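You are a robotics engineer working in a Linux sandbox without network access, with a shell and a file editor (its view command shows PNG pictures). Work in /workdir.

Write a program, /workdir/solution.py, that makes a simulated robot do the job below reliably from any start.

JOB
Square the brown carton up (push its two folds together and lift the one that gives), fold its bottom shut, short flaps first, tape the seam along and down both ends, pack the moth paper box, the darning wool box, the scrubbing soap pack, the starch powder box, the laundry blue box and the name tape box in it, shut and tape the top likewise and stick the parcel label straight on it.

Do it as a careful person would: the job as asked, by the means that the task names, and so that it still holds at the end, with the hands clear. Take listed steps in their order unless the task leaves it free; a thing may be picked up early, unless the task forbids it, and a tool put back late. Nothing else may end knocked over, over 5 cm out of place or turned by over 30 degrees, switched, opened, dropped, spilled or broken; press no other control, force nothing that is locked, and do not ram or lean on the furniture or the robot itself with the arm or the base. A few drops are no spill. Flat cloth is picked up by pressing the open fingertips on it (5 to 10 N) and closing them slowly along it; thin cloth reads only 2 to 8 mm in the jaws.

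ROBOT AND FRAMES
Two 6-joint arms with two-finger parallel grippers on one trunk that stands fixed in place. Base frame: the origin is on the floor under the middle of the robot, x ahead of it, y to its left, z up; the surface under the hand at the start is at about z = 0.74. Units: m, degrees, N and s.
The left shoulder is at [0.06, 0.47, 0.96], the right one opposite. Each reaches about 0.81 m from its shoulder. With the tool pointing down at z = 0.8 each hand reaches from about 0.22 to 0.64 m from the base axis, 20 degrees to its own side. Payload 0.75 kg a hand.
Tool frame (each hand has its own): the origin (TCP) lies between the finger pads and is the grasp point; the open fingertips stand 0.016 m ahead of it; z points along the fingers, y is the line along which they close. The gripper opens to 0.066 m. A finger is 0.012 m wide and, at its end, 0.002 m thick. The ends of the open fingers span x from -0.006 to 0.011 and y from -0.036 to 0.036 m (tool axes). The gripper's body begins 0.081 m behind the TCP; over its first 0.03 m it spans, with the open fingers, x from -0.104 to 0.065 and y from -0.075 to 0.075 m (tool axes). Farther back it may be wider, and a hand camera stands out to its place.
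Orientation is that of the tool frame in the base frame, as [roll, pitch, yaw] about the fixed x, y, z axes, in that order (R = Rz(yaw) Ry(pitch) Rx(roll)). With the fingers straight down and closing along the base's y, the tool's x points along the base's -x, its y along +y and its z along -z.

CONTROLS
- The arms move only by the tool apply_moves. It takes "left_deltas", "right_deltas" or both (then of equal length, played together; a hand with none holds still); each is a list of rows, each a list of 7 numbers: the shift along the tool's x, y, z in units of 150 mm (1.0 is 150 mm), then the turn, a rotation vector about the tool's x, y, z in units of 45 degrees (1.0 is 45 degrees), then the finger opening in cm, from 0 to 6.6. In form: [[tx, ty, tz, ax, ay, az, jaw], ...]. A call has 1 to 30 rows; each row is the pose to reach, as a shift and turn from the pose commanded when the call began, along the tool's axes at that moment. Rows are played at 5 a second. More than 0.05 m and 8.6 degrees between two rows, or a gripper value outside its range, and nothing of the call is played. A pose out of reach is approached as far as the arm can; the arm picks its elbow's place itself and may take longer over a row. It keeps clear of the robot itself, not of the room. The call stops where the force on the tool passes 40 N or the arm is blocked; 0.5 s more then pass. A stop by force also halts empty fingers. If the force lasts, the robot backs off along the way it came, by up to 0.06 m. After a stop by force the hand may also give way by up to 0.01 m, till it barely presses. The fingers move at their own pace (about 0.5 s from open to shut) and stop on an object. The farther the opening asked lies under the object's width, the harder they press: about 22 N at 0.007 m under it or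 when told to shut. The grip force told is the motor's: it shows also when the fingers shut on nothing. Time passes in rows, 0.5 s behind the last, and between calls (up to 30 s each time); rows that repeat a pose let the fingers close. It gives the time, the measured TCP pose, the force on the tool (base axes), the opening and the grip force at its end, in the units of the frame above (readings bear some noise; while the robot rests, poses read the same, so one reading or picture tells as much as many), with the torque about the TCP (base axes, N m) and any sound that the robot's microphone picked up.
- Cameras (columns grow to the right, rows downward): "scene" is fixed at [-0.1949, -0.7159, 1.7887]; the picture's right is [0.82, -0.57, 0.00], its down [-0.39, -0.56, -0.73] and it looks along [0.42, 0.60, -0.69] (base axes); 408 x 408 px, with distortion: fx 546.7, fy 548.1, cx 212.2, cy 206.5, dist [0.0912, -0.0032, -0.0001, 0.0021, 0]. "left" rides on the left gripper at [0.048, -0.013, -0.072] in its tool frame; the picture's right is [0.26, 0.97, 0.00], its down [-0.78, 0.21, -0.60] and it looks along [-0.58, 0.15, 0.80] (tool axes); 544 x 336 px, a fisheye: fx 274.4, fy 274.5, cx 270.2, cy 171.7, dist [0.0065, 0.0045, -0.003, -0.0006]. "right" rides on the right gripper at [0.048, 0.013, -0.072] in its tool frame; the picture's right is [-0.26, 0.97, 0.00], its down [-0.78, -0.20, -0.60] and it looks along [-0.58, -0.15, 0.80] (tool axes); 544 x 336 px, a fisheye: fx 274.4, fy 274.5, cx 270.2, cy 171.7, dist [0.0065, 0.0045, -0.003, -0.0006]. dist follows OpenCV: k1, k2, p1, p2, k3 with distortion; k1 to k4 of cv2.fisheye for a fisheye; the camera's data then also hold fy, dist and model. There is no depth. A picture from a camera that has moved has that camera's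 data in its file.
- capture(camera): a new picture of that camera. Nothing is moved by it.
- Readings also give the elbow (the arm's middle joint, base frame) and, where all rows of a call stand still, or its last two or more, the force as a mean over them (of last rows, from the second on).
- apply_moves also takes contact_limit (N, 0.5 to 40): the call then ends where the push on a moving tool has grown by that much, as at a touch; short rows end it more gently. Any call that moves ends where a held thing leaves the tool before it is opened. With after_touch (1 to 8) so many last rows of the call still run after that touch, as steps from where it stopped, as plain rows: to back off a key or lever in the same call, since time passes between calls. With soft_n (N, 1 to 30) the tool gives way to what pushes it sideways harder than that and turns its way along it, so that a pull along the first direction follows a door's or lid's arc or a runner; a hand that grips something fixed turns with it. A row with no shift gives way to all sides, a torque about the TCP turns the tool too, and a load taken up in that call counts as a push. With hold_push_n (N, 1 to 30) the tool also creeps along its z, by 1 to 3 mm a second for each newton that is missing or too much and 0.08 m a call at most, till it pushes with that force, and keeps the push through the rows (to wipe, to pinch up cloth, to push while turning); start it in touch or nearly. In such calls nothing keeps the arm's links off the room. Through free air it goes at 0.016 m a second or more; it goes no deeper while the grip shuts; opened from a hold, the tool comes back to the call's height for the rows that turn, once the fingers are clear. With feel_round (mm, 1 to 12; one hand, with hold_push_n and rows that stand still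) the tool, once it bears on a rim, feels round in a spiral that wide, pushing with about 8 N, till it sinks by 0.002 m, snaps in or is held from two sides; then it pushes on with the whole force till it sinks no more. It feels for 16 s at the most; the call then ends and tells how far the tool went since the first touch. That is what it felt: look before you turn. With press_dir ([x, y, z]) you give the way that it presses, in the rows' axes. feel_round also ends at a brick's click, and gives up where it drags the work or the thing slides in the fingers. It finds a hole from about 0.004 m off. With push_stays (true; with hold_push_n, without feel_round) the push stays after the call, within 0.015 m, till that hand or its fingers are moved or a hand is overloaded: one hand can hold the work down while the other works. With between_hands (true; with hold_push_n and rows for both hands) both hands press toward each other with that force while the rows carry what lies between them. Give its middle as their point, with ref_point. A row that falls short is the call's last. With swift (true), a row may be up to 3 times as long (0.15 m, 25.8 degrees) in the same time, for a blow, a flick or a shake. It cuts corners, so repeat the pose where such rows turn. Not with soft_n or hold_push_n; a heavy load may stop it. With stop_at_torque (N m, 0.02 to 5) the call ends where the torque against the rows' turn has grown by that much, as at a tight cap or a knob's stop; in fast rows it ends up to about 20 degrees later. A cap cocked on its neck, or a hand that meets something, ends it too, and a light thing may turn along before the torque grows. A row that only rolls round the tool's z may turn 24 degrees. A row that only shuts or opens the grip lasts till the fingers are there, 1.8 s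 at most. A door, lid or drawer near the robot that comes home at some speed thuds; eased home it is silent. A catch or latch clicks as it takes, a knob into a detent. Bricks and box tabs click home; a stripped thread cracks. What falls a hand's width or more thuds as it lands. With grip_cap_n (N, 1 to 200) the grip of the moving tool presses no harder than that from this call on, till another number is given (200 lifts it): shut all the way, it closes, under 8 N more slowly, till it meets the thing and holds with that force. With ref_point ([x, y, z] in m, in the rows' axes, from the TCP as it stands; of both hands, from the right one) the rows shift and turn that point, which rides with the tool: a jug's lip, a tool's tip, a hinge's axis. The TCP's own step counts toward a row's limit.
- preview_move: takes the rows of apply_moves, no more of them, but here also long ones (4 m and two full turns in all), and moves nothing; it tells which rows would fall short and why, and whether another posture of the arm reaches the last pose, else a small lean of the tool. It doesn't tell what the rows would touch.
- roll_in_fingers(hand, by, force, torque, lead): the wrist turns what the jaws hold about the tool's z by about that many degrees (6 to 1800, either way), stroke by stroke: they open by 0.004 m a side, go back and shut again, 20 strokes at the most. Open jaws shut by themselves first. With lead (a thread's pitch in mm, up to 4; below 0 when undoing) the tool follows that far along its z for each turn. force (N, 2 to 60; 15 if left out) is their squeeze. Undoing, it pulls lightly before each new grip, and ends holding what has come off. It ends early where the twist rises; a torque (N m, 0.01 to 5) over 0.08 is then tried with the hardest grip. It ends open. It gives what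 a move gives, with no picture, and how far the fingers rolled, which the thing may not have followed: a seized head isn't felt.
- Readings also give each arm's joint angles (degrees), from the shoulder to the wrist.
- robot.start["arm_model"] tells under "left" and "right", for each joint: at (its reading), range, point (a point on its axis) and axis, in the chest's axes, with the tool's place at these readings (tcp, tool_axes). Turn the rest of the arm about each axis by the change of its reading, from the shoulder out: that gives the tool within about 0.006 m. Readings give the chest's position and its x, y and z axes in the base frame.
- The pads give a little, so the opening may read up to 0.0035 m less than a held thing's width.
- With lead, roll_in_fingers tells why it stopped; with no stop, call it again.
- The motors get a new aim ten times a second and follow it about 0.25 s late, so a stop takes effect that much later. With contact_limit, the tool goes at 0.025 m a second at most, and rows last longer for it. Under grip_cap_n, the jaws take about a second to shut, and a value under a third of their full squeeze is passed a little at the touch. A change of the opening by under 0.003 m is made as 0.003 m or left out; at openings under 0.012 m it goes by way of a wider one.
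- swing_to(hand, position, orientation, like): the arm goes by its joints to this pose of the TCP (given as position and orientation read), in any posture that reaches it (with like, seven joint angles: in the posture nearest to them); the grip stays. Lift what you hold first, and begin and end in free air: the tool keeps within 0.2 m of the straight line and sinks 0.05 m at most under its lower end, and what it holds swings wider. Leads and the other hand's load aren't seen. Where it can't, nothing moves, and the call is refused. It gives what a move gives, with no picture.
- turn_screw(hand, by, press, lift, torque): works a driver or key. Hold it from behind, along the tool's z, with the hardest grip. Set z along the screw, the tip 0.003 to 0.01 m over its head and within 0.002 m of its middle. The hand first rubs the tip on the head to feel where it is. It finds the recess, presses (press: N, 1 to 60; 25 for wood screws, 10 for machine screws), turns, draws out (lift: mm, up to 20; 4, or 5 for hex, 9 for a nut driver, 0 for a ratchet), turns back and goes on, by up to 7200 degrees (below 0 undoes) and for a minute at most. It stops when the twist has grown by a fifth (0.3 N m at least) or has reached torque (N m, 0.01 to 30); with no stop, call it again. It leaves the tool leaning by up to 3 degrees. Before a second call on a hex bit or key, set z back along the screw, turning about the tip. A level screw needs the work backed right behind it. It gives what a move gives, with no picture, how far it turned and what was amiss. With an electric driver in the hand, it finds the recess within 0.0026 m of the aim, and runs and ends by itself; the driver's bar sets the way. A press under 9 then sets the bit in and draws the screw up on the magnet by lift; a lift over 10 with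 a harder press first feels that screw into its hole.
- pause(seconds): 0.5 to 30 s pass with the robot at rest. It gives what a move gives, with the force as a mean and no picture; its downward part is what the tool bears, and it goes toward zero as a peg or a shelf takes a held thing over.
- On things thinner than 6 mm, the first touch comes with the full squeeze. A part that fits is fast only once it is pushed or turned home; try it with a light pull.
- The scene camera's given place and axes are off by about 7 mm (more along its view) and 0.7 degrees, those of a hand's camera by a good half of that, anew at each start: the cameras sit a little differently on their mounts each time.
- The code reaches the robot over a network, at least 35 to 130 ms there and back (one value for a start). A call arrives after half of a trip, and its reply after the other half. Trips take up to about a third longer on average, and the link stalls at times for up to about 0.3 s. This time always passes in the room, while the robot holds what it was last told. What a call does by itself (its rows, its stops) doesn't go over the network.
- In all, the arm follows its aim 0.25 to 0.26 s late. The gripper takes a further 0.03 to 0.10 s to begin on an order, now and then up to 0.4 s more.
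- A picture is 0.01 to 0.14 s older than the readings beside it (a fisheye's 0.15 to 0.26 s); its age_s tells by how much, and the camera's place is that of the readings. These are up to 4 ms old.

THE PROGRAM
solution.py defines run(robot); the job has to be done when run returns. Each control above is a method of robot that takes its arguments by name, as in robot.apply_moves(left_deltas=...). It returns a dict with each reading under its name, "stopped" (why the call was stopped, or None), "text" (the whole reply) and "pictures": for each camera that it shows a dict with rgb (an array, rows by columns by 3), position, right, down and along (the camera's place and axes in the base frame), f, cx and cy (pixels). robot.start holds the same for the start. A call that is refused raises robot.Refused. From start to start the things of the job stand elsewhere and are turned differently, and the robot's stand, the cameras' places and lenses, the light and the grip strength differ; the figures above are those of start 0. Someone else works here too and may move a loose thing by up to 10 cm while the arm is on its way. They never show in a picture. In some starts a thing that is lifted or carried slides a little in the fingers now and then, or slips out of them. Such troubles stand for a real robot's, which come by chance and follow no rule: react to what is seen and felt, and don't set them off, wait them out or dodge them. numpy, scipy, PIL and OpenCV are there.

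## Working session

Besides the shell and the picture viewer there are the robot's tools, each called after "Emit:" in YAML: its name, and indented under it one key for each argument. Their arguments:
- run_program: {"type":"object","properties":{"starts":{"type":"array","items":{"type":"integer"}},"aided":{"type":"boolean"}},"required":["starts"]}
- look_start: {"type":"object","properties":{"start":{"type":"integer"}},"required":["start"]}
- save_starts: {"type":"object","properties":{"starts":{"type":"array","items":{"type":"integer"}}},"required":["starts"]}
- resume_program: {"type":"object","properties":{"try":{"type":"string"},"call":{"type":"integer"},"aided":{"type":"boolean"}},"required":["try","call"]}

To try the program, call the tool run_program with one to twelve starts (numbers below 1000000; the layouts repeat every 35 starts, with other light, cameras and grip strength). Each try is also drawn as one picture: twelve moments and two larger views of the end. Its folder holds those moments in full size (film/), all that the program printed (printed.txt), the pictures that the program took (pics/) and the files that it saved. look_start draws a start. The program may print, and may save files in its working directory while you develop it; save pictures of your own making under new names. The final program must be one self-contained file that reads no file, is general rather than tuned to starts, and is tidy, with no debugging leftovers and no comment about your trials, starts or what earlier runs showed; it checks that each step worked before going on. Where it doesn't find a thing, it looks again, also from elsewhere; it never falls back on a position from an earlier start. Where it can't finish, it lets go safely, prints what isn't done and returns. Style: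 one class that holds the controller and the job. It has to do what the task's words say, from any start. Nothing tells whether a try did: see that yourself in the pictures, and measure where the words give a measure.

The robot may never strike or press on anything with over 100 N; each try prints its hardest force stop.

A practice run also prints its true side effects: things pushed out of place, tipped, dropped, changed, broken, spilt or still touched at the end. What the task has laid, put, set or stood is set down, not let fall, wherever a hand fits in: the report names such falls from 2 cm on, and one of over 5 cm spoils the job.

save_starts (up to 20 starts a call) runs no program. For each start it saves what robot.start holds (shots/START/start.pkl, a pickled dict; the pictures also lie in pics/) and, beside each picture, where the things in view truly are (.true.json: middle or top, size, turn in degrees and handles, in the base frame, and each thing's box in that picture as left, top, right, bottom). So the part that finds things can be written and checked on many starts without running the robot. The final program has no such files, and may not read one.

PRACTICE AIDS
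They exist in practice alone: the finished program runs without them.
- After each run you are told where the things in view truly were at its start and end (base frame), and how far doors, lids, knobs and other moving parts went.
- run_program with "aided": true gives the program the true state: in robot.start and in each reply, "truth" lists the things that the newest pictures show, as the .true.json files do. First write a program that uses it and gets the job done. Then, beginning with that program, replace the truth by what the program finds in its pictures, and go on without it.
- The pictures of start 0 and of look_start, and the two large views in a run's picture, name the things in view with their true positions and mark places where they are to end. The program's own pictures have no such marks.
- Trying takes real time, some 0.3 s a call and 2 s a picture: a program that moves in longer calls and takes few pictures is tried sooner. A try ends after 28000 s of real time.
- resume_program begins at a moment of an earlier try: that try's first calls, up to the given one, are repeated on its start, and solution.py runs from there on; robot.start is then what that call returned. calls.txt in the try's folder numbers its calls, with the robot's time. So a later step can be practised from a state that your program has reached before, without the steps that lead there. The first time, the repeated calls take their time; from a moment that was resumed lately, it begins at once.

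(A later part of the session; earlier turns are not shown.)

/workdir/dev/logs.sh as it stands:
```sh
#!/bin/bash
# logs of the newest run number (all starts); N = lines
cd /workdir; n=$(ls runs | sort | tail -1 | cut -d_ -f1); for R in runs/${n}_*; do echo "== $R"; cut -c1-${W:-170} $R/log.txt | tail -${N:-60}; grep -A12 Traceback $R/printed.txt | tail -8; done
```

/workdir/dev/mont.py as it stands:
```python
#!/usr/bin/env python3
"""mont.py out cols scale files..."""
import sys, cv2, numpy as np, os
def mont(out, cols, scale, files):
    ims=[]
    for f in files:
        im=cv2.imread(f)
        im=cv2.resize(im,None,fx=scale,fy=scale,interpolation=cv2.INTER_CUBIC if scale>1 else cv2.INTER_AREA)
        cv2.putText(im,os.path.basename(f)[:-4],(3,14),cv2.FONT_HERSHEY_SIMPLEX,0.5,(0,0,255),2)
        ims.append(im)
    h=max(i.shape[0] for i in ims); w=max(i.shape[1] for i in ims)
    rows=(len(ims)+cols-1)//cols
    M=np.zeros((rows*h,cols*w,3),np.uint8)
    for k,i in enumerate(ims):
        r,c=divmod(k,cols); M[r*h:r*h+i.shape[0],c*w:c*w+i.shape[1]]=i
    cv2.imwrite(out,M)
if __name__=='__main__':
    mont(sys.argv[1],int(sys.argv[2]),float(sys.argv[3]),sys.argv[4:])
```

Emit:
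run_program:
  starts: [5,19,34,12]
  aided: true

```text
start 5: the program crashed; ended at 4 s after 3 calls; force stops 0; side effects: none; picture: runs/059_start5/film.png
truly, at the start (base frame, m): brown carton middle [0.403, 0.074, 0.742], turned -79.0 degrees; moth paper box middle [0.477, 0.498, 0.752], turned 127.0 degrees; brown carton inside top [0.359, 0.066, 0.828], turned -79.0 degrees; darning wool box middle [0.687, 0.393, 0.755], turned 31.0 degrees; scrubbing soap pack middle [0.443, 0.347, 0.757], turned 75.0 degrees; starch powder box middle [0.604, 0.106, 0.759], turned -163.0 degrees; laundry blue box middle [0.366, 0.48, 0.755], turned -98.0 degrees; name tape box middle [0.585, 0.244, 0.753], turned 147.0 degrees; parcel label middle [0.446, -0.499, 0.815], turned -71.0 degrees; brown carton front bottom flap middle [0.311, 0.057, 0.742], turned to 0.0 degrees (shut 90.0, open 0.0); brown carton left bottom flap middle [0.308, 0.092, 0.749], turned to 0.0 degrees (shut 90.0, open 0.0); brown carton back bottom flap middle [0.342, -0.11, 0.752], turned to 0.0 degrees (shut 90.0, open 0.0); brown carton left wall middle [0.396, 0.109, 0.749], turned to 2.0 degrees (shut 90.0, open 0.0); brown carton back wall middle [0.434, -0.093, 0.752], turned to 178.0 degrees (shut 90.0, open 0.0); brown carton left top flap middle [0.485, 0.125, 0.749], turned to 0.0 degrees (shut 90.0, open 0.0); brown carton front top flap middle [0.495, 0.092, 0.742], turned to 0.0 degrees (shut 90.0, open 0.0)
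truly, at the end (base frame, m): moth paper box middle [0.477, 0.498, 0.752], turned 127.0 degrees; brown carton inside top [0.359, 0.066, 0.828], turned -79.0 degrees; darning wool box middle [0.687, 0.393, 0.755], turned 31.0 degrees; scrubbing soap pack middle [0.443, 0.347, 0.757], turned 75.0 degrees; starch powder box middle [0.604, 0.106, 0.759], turned -163.0 degrees; laundry blue box middle [0.366, 0.48, 0.755], turned -98.0 degrees; name tape box middle [0.585, 0.244, 0.753], turned 147.0 degrees; parcel label middle [0.446, -0.499, 0.815], turned -71.0 degrees; brown carton front bottom flap middle [0.311, 0.057, 0.742], turned to 0.0 degrees (shut 90.0, open 0.0); brown carton left bottom flap middle [0.308, 0.092, 0.749], turned to 0.0 degrees (shut 90.0, open 0.0); brown carton back bottom flap middle [0.342, -0.11, 0.752], turned to 0.0 degrees (shut 90.0, open 0.0); brown carton left wall middle [0.396, 0.109, 0.749], turned to 2.0 degrees (shut 90.0, open 0.0); brown carton back wall middle [0.434, -0.093, 0.752], turned to 178.0 degrees (shut 90.0, open 0.0); brown carton left top flap middle [0.485, 0.125, 0.749], turned to 0.0 degrees (shut 90.0, open 0.0); brown carton front top flap middle [0.495, 0.092, 0.742], turned to 0.0 degrees (shut 90.0, open 0.0); brown carton back top flap middle [0.527, -0.075, 0.752], turned to 0.0 degrees (shut 90.0, open 0.0)
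truly, parts that move: brown carton front bottom flap turns from 90 (shut) to 0 (open) degrees: 0 at the start, 0 to 0 on the way, 0 at the end; brown carton left bottom flap turns from 90 (shut) to 0 (open) degrees: 0 at the start, 0 to 0 on the way, 0 at the end; brown carton back bottom flap turns from 90 (shut) to 0 (open) degrees: 0 at the start, 0 to 0 on the way, 0 at the end; brown carton left wall turns from 90 (shut) to 0 (open) degrees: 2 at the start, 2 to 2 on the way, 2 at the end; brown carton back wall turns from 90 (shut) to 0 (open) degrees: 178 at the start, 178 to 178 on the way, 178 at the end; brown carton left top flap turns from 90 (shut) to 0 (open) degrees: 0 at the start, 0 to 0 on the way, 0 at the end; brown carton front top flap turns from 90 (shut) to 0 (open) degrees: 0 at the start, 0 to 0 on the way, 0 at the end; brown carton back top flap turns from 90 (shut) to 0 (open) degrees: 0 at the start, 0 to 0 on the way, 0 at the end
Traceback (most recent call last):
  File "solution.py", line 940, in run
    d.look('left',A([0.5,0.4,TABLE]),0.42,(10,20),(0,)); d.look('right',A([0.48,-0.38,TABLE]),0.42,(10,20),(0,))
    ~~~~~~^^^^^^^^^^^^^^^^^^^^^^^^^^^^^^^^^^^^^^^^^^^^^
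  File "solution.py", line 605, in look
    return self.view_from(hand, min(options, key=lambda q: np.abs((q - self.arm[hand].q) * JOINT_SWEEP).max()))
           ~~~~~~~~~~~~~~^^^^^^^^^^^^^^^^^^^^^^^^^^^^^^^^^^^^^^^^^^^^^^^^^^^^^^^^^^^^^^^^^^^^^^^^^^^^^^^^^^^^^^
  File "solution.py", line 598, in view_from
    return self.capture(hand)
           ~~~~~~~~~~~~^^^^^^
  File "solution.py", line 661, in capture
    v=Packer.capture(s,h); s.last=s.now.get('truth') or []; cv2.imwrite(f'v{s.n:04d}{h[0]}.png',s.now['pictures'][h]['rgb'][:,:,::-1])
                                                                                                ~~~~~~~~~~~~~~~~~^^^
KeyError: 'left'

start 19: the program crashed; ended at 3 s after 3 calls; force stops 0; side effects: none; picture: runs/059_start19/film.png
truly, at the start (base frame, m): brown carton middle [0.352, 0.143, 0.742], turned -54.0 degrees; moth paper box middle [0.603, 0.158, 0.752], turned -44.0 degrees; brown carton inside top [0.316, 0.117, 0.828], turned -54.0 degrees; darning wool box middle [0.424, 0.47, 0.755], turned -1.0 degrees; scrubbing soap pack middle [0.42, 0.355, 0.757], turned 16.0 degrees; starch powder box middle [0.461, 0.576, 0.759], turned -78.0 degrees; laundry blue box middle [0.281, 0.414, 0.755], turned -95.0 degrees; name tape box middle [0.622, 0.266, 0.753], turned 19.0 degrees; parcel label middle [0.375, -0.445, 0.815], turned -53.0 degrees; brown carton front bottom flap middle [0.276, 0.088, 0.742], turned to 0.0 degrees (shut 90.0, open 0.0); brown carton back bottom flap middle [0.376, -0.05, 0.752], turned to 0.0 degrees (shut 90.0, open 0.0); brown carton left bottom flap middle [0.258, 0.118, 0.749], turned to 0.0 degrees (shut 90.0, open 0.0); brown carton right bottom flap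 middle [0.4, -0.076, 0.745], turned to -0.0 degrees (shut 90.0, open 0.0); brown carton back wall middle [0.452, 0.006, 0.752], turned to 178.0 degrees (shut 90.0, open 0.0); brown carton left wall middle [0.331, 0.171, 0.749], turned to 2.0 degrees (shut 90.0, open 0.0); brown carton front top flap middle [0.428, 0.198, 0.742], turned to 0.0 degrees (shut 90.0, open 0.0)
truly, at the end (base frame, m): brown carton middle [0.352, 0.143, 0.742], turned -54.0 degrees; moth paper box middle [0.603, 0.158, 0.752], turned -44.0 degrees; brown carton inside top [0.316, 0.117, 0.828], turned -54.0 degrees; darning wool box middle [0.424, 0.47, 0.755], turned -1.0 degrees; scrubbing soap pack middle [0.42, 0.355, 0.757], turned 16.0 degrees; starch powder box middle [0.461, 0.576, 0.759], turned -78.0 degrees; laundry blue box middle [0.281, 0.414, 0.755], turned -95.0 degrees; name tape box middle [0.622, 0.266, 0.753], turned 19.0 degrees; parcel label middle [0.375, -0.445, 0.815], turned -53.0 degrees; brown carton front bottom flap middle [0.276, 0.088, 0.742], turned to 0.0 degrees (shut 90.0, open 0.0); brown carton back bottom flap middle [0.376, -0.05, 0.752], turned to 0.0 degrees (shut 90.0, open 0.0); brown carton left bottom flap middle [0.258, 0.118, 0.749], turned to 0.0 degrees (shut 90.0, open 0.0); brown carton right bottom flap middle [0.4, -0.076, 0.745], turned to -0.0 degrees (shut 90.0, open 0.0); brown carton back wall middle [0.452, 0.006, 0.752], turned to 178.0 degrees (shut 90.0, open 0.0); brown carton left wall middle [0.331, 0.171, 0.749], turned to 2.0 degrees (shut 90.0, open 0.0); brown carton front top flap middle [0.428, 0.198, 0.742], turned to 0.0 degrees (shut 90.0, open 0.0)
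truly, parts that move: brown carton front bottom flap turns from 90 (shut) to 0 (open) degrees: 0 at the start, 0 to 0 on the way, 0 at the end; brown carton back bottom flap turns from 90 (shut) to 0 (open) degrees: 0 at the start, 0 to 0 on the way, 0 at the end; brown carton left bottom flap turns from 90 (shut) to 0 (open) degrees: 0 at the start, 0 to 0 on the way, 0 at the end; brown carton right bottom flap turns from 90 (shut) to 0 (open) degrees: -0 at the start, -0 to -0 on the way, -0 at the end; brown carton back wall turns from 90 (shut) to 0 (open) degrees: 178 at the start, 178 to 178 on the way, 178 at the end; brown carton left wall turns from 90 (shut) to 0 (open) degrees: 2 at the start, 2 to 2 on the way, 2 at the end; brown carton front top flap turns from 90 (shut) to 0 (open) degrees: 0 at the start, 0 to 0 on the way, 0 at the end
Traceback (most recent call last):
  File "solution.py", line 940, in run
    d.look('left',A([0.5,0.4,TABLE]),0.42,(10,20),(0,)); d.look('right',A([0.48,-0.38,TABLE]),0.42,(10,20),(0,))
    ~~~~~~^^^^^^^^^^^^^^^^^^^^^^^^^^^^^^^^^^^^^^^^^^^^^
  File "solution.py", line 605, in look
    return self.view_from(hand, min(options, key=lambda q: np.abs((q - self.arm[hand].q) * JOINT_SWEEP).max()))
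           ~~~~~~~~~~~~~~^^^^^^^^^^^^^^^^^^^^^^^^^^^^^^^^^^^^^^^^^^^^^^^^^^^^^^^^^^^^^^^^^^^^^^^^^^^^^^^^^^^^^^
  File "solution.py", line 598, in view_from
    return self.capture(hand)
           ~~~~~~~~~~~~^^^^^^
  File "solution.py", line 661, in capture
    v=Packer.capture(s,h); s.last=s.now.get('truth') or []; cv2.imwrite(f'v{s.n:04d}{h[0]}.png',s.now['pictures'][h]['rgb'][:,:,::-1])
                                                                                                ~~~~~~~~~~~~~~~~~^^^
KeyError: 'left'

start 34: the program crashed; ended at 4 s after 3 calls; force stops 0; side effects: none; picture: runs/059_start34/film.png
truly, at the start (base frame, m): brown carton middle [0.45, -0.015, 0.742], turned -90.0 degrees; moth paper box middle [0.6, 0.283, 0.752], turned -176.0 degrees; brown carton inside top [0.405, -0.015, 0.828], turned -90.0 degrees; darning wool box middle [0.455, 0.277, 0.755], turned -66.0 degrees; scrubbing soap pack middle [0.368, 0.387, 0.757], turned 85.0 degrees; starch powder box middle [0.608, 0.383, 0.759], turned 76.0 degrees; laundry blue box middle [0.33, 0.281, 0.755], turned 54.0 degrees; name tape box middle [0.638, -0.067, 0.753], turned 130.0 degrees; parcel label middle [0.51, -0.555, 0.815], turned -90.0 degrees; brown carton back bottom flap middle [0.356, -0.185, 0.752], turned to 0.0 degrees (shut 90.0, open 0.0); brown carton front bottom flap middle [0.356, -0.015, 0.742], turned to 0.0 degrees (shut 90.0, open 0.0); brown carton left bottom flap middle [0.36, 0.02, 0.749], turned to 0.0 degrees (shut 90.0, open 0.0); brown carton back wall middle [0.45, -0.185, 0.752], turned to 178.0 degrees (shut 90.0, open 0.0); brown carton left wall middle [0.45, 0.02, 0.749], turned to 2.0 degrees (shut 90.0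, open 0.0); brown carton back top flap middle [0.544, -0.185, 0.752], turned to 0.0 degrees (shut 90.0, open 0.0); brown carton left top flap middle [0.54, 0.02, 0.749], turned to 0.0 degrees (shut 90.0, open 0.0)
truly, at the end (base frame, m): brown carton middle [0.45, -0.015, 0.742], turned -90.0 degrees; moth paper box middle [0.6, 0.283, 0.752], turned -176.0 degrees; brown carton inside top [0.405, -0.015, 0.828], turned -90.0 degrees; darning wool box middle [0.455, 0.277, 0.755], turned -66.0 degrees; scrubbing soap pack middle [0.368, 0.387, 0.757], turned 85.0 degrees; starch powder box middle [0.608, 0.383, 0.759], turned 76.0 degrees; laundry blue box middle [0.33, 0.281, 0.755], turned 54.0 degrees; name tape box middle [0.638, -0.067, 0.753], turned 130.0 degrees; parcel label middle [0.51, -0.555, 0.815], turned -90.0 degrees; brown carton back bottom flap middle [0.356, -0.185, 0.752], turned to 0.0 degrees (shut 90.0, open 0.0); brown carton front bottom flap middle [0.356, -0.015, 0.742], turned to 0.0 degrees (shut 90.0, open 0.0); brown carton left bottom flap middle [0.36, 0.02, 0.749], turned to 0.0 degrees (shut 90.0, open 0.0); brown carton back wall middle [0.45, -0.185, 0.752], turned to 178.0 degrees (shut 90.0, open 0.0); brown carton left wall middle [0.45, 0.02, 0.749], turned to 2.0 degrees (shut 90.0, open 0.0); brown carton back top flap middle [0.544, -0.185, 0.752], turned to 0.0 degrees (shut 90.0, open 0.0); brown carton left top flap middle [0.54, 0.02, 0.749], turned to 0.0 degrees (shut 90.0, open 0.0)
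truly, parts that move: brown carton back bottom flap turns from 90 (shut) to 0 (open) degrees: 0 at the start, 0 to 0 on the way, 0 at the end; brown carton front bottom flap turns from 90 (shut) to 0 (open) degrees: 0 at the start, 0 to 0 on the way, 0 at the end; brown carton left bottom flap turns from 90 (shut) to 0 (open) degrees: 0 at the start, 0 to 0 on the way, 0 at the end; brown carton back wall turns from 90 (shut) to 0 (open) degrees: 178 at the start, 178 to 178 on the way, 178 at the end; brown carton left wall turns from 90 (shut) to 0 (open) degrees: 2 at the start, 2 to 2 on the way, 2 at the end; brown carton back top flap turns from 90 (shut) to 0 (open) degrees: 0 at the start, 0 to 0 on the way, 0 at the end; brown carton left top flap turns from 90 (shut) to 0 (open) degrees: 0 at the start, 0 to 0 on the way, 0 at the end
Traceback (most recent call last):
  File "solution.py", line 940, in run
    d.look('left',A([0.5,0.4,TABLE]),0.42,(10,20),(0,)); d.look('right',A([0.48,-0.38,TABLE]),0.42,(10,20),(0,))
    ~~~~~~^^^^^^^^^^^^^^^^^^^^^^^^^^^^^^^^^^^^^^^^^^^^^
  File "solution.py", line 605, in look
    return self.view_from(hand, min(options, key=lambda q: np.abs((q - self.arm[hand].q) * JOINT_SWEEP).max()))
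           ~~~~~~~~~~~~~~^^^^^^^^^^^^^^^^^^^^^^^^^^^^^^^^^^^^^^^^^^^^^^^^^^^^^^^^^^^^^^^^^^^^^^^^^^^^^^^^^^^^^^
  File "solution.py", line 598, in view_from
    return self.capture(hand)
           ~~~~~~~~~~~~^^^^^^
  File "solution.py", line 661, in capture
    v=Packer.capture(s,h); s.last=s.now.get('truth') or []; cv2.imwrite(f'v{s.n:04d}{h[0]}.png',s.now['pictures'][h]['rgb'][:,:,::-1])
                                                                                                ~~~~~~~~~~~~~~~~~^^^
KeyError: 'left'

start 12: the program crashed; ended at 5 s after 3 calls; force stops 0; side effects: none; picture: runs/059_start12/film.png
truly, at the start (base frame, m): moth paper box middle [0.488, 0.375, 0.752], turned -89.0 degrees; brown carton inside top [0.424, 0.147, 0.828], turned -99.0 degrees; darning wool box middle [0.412, 0.568, 0.755], turned -108.0 degrees; scrubbing soap pack middle [0.359, 0.373, 0.757], turned -70.0 degrees; starch powder box middle [0.636, 0.612, 0.759], turned 9.0 degrees; laundry blue box middle [0.617, 0.389, 0.755], turned -149.0 degrees; name tape box middle [0.506, 0.638, 0.753], turned 69.0 degrees; parcel label middle [0.625, -0.364, 0.815], turned -93.0 degrees; brown carton back bottom flap middle [0.349, -0.013, 0.752], turned to 0.0 degrees (shut 90.0, open 0.0); brown carton front bottom flap middle [0.376, 0.155, 0.742], turned to 0.0 degrees (shut 90.0, open 0.0); brown carton left bottom flap middle [0.385, 0.189, 0.749], turned to 0.0 degrees (shut 90.0, open 0.0); brown carton back wall middle [0.442, -0.028, 0.752], turned to 178.0 degrees (shut 90.0, open 0.0); brown carton left wall middle [0.474, 0.175, 0.749], turned to 2.0 degrees (shut 90.0, open 0.0); brown carton back top flap middle [0.535,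 -0.042, 0.752], turned to 0.0 degrees (shut 90.0, open 0.0); brown carton front top flap middle [0.561, 0.126, 0.742], turned to 0.0 degrees (shut 90.0, open 0.0); brown carton left top flap middle [0.563, 0.161, 0.749], turned to 0.0 degrees (shut 90.0, open 0.0)
truly, at the end (base frame, m): brown carton middle [0.468, 0.14, 0.742], turned -99.0 degrees; moth paper box middle [0.488, 0.375, 0.752], turned -89.0 degrees; brown carton inside top [0.424, 0.147, 0.828], turned -99.0 degrees; darning wool box middle [0.412, 0.568, 0.755], turned -108.0 degrees; scrubbing soap pack middle [0.359, 0.373, 0.757], turned -70.0 degrees; starch powder box middle [0.636, 0.612, 0.759], turned 9.0 degrees; laundry blue box middle [0.617, 0.389, 0.755], turned -149.0 degrees; name tape box middle [0.506, 0.638, 0.753], turned 69.0 degrees; parcel label middle [0.625, -0.364, 0.815], turned -93.0 degrees; brown carton back bottom flap middle [0.349, -0.013, 0.752], turned to 0.0 degrees (shut 90.0, open 0.0); brown carton front bottom flap middle [0.376, 0.155, 0.742], turned to 0.0 degrees (shut 90.0, open 0.0); brown carton left bottom flap middle [0.385, 0.189, 0.749], turned to 0.0 degrees (shut 90.0, open 0.0); brown carton back wall middle [0.442, -0.028, 0.752], turned to 178.0 degrees (shut 90.0, open 0.0); brown carton left wall middle [0.474, 0.175, 0.749], turned to 2.0 degrees (shut 90.0, open 0.0); brown carton back top flap middle [0.535, -0.042, 0.752], turned to 0.0 degrees (shut 90.0, open 0.0); brown carton front top flap middle [0.561, 0.126, 0.742], turned to 0.0 degrees (shut 90.0, open 0.0)
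truly, parts that move: brown carton back bottom flap turns from 90 (shut) to 0 (open) degrees: 0 at the start, 0 to 0 on the way, 0 at the end; brown carton front bottom flap turns from 90 (shut) to 0 (open) degrees: 0 at the start, 0 to 0 on the way, 0 at the end; brown carton left bottom flap turns from 90 (shut) to 0 (open) degrees: 0 at the start, 0 to 0 on the way, 0 at the end; brown carton back wall turns from 90 (shut) to 0 (open) degrees: 178 at the start, 178 to 178 on the way, 178 at the end; brown carton left wall turns from 90 (shut) to 0 (open) degrees: 2 at the start, 2 to 2 on the way, 2 at the end; brown carton back top flap turns from 90 (shut) to 0 (open) degrees: 0 at the start, 0 to 0 on the way, 0 at the end; brown carton front top flap turns from 90 (shut) to 0 (open) degrees: 0 at the start, 0 to 0 on the way, 0 at the end; brown carton left top flap turns from 90 (shut) to 0 (open) degrees: 0 at the start, 0 to 0 on the way, 0 at the end
Traceback (most recent call last):
  File "solution.py", line 940, in run
    d.look('left',A([0.5,0.4,TABLE]),0.42,(10,20),(0,)); d.look('right',A([0.48,-0.38,TABLE]),0.42,(10,20),(0,))
    ~~~~~~^^^^^^^^^^^^^^^^^^^^^^^^^^^^^^^^^^^^^^^^^^^^^
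  File "solution.py", line 605, in look
    return self.view_from(hand, min(options, key=lambda q: np.abs((q - self.arm[hand].q) * JOINT_SWEEP).max()))
           ~~~~~~~~~~~~~~^^^^^^^^^^^^^^^^^^^^^^^^^^^^^^^^^^^^^^^^^^^^^^^^^^^^^^^^^^^^^^^^^^^^^^^^^^^^^^^^^^^^^^
  File "solution.py", line 598, in view_from
    return self.capture(hand)
           ~~~~~~~~~~~~^^^^^^
  File "solution.py", line 661, in capture
    v=Packer.capture(s,h); s.last=s.now.get('truth') or []; cv2.imwrite(f'v{s.n:04d}{h[0]}.png',s.now['pictures'][h]['rgb'][:,:,::-1])
                                                                                                ~~~~~~~~~~~~~~~~~^^^
KeyError: 'left'
```

```bash
cd /workdir; dev/logs.sh; python3 dev/mont.py tmp/m.png 6 0.45 runs/059_start19/v*.png
```

```text
== runs/059_start12
  File "solution.py", line 940, in run
    d.look('left',A([0.5,0.4,TABLE]),0.42,(10,20),(0,)); d.look('right',A([0.48,-0.38,TABLE]),0.42,(10,20),(0,))
    ~~~~~~^^^^^^^^^^^^^^^^^^^^^^^^^^^^^^^^^^^^^^^^^^^^^
  File "solution.py", line 605, in look
    return self.view_from(hand, min(options, key=lambda q: np.abs((q - self.arm[hand].q) * JOINT_SWEEP).max()))
           ~~~~~~~~~~~~~~^^^^^^^^^^^^^^^^^^^^^^^^^^^^^^^^^^^^^^^^^^^^^^^^^^^^^^^^^^^^^^^^^^^^^^^^^^^^^^^^^^^^^^
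  File "solution.py", line 598, in view_from
    return self.capture(hand)
== runs/059_start19
  File "solution.py", line 940, in run
    d.look('left',A([0.5,0.4,TABLE]),0.42,(10,20),(0,)); d.look('right',A([0.48,-0.38,TABLE]),0.42,(10,20),(0,))
    ~~~~~~^^^^^^^^^^^^^^^^^^^^^^^^^^^^^^^^^^^^^^^^^^^^^
  File "solution.py", line 605, in look
    return self.view_from(hand, min(options, key=lambda q: np.abs((q - self.arm[hand].q) * JOINT_SWEEP).max()))
           ~~~~~~~~~~~~~~^^^^^^^^^^^^^^^^^^^^^^^^^^^^^^^^^^^^^^^^^^^^^^^^^^^^^^^^^^^^^^^^^^^^^^^^^^^^^^^^^^^^^^
  File "solution.py", line 598, in view_from
    return self.capture(hand)
== runs/059_start34
  File "solution.py", line 940, in run
    d.look('left',A([0.5,0.4,TABLE]),0.42,(10,20),(0,)); d.look('right',A([0.48,-0.38,TABLE]),0.42,(10,20),(0,))
    ~~~~~~^^^^^^^^^^^^^^^^^^^^^^^^^^^^^^^^^^^^^^^^^^^^^
  File "solution.py", line 605, in look
    return self.view_from(hand, min(options, key=lambda q: np.abs((q - self.arm[hand].q) * JOINT_SWEEP).max()))
           ~~~~~~~~~~~~~~^^^^^^^^^^^^^^^^^^^^^^^^^^^^^^^^^^^^^^^^^^^^^^^^^^^^^^^^^^^^^^^^^^^^^^^^^^^^^^^^^^^^^^
  File "solution.py", line 598, in view_from
    return self.capture(hand)
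== runs/059_start5
  File "solution.py", line 940, in run
    d.look('left',A([0.5,0.4,TABLE]),0.42,(10,20),(0,)); d.look('right',A([0.48,-0.38,TABLE]),0.42,(10,20),(0,))
    ~~~~~~^^^^^^^^^^^^^^^^^^^^^^^^^^^^^^^^^^^^^^^^^^^^^
  File "solution.py", line 605, in look
    return self.view_from(hand, min(options, key=lambda q: np.abs((q - self.arm[hand].q) * JOINT_SWEEP).max()))
           ~~~~~~~~~~~~~~^^^^^^^^^^^^^^^^^^^^^^^^^^^^^^^^^^^^^^^^^^^^^^^^^^^^^^^^^^^^^^^^^^^^^^^^^^^^^^^^^^^^^^
  File "solution.py", line 598, in view_from
    return self.capture(hand)cut: runs/059_start12/log.txt: No such file or directory
cut: runs/059_start19/log.txt: No such file or directory
cut: runs/059_start34/log.txt: No such file or directory
cut: runs/059_start5/log.txt: No such file or directory
[ WARN:0@0.010] global loadsave.cpp:275 findDecoder imread_('runs/059_start19/v*.png'): can't open/read file: check file path/integrity
Traceback (most recent call last):
  File "/workdir/dev/mont.py", line 18, in <module>
    mont(sys.argv[1],int(sys.argv[2]),float(sys.argv[3]),sys.argv[4:])
    ~~~~^^^^^^^^^^^^^^^^^^^^^^^^^^^^^^^^^^^^^^^^^^^^^^^^^^^^^^^^^^^^^^
  File "/workdir/dev/mont.py", line 8, in mont
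    im=cv2.resize(im,None,fx=scale,fy=scale,interpolation=cv2.INTER_CUBIC if scale>1 else cv2.INTER_AREA)
cv2.error: OpenCV(4.12.0) /io/opencv/modules/imgproc/src/resize.cpp:4208: error: (-215:Assertion failed) !ssize.empty() in function 'resize'
```

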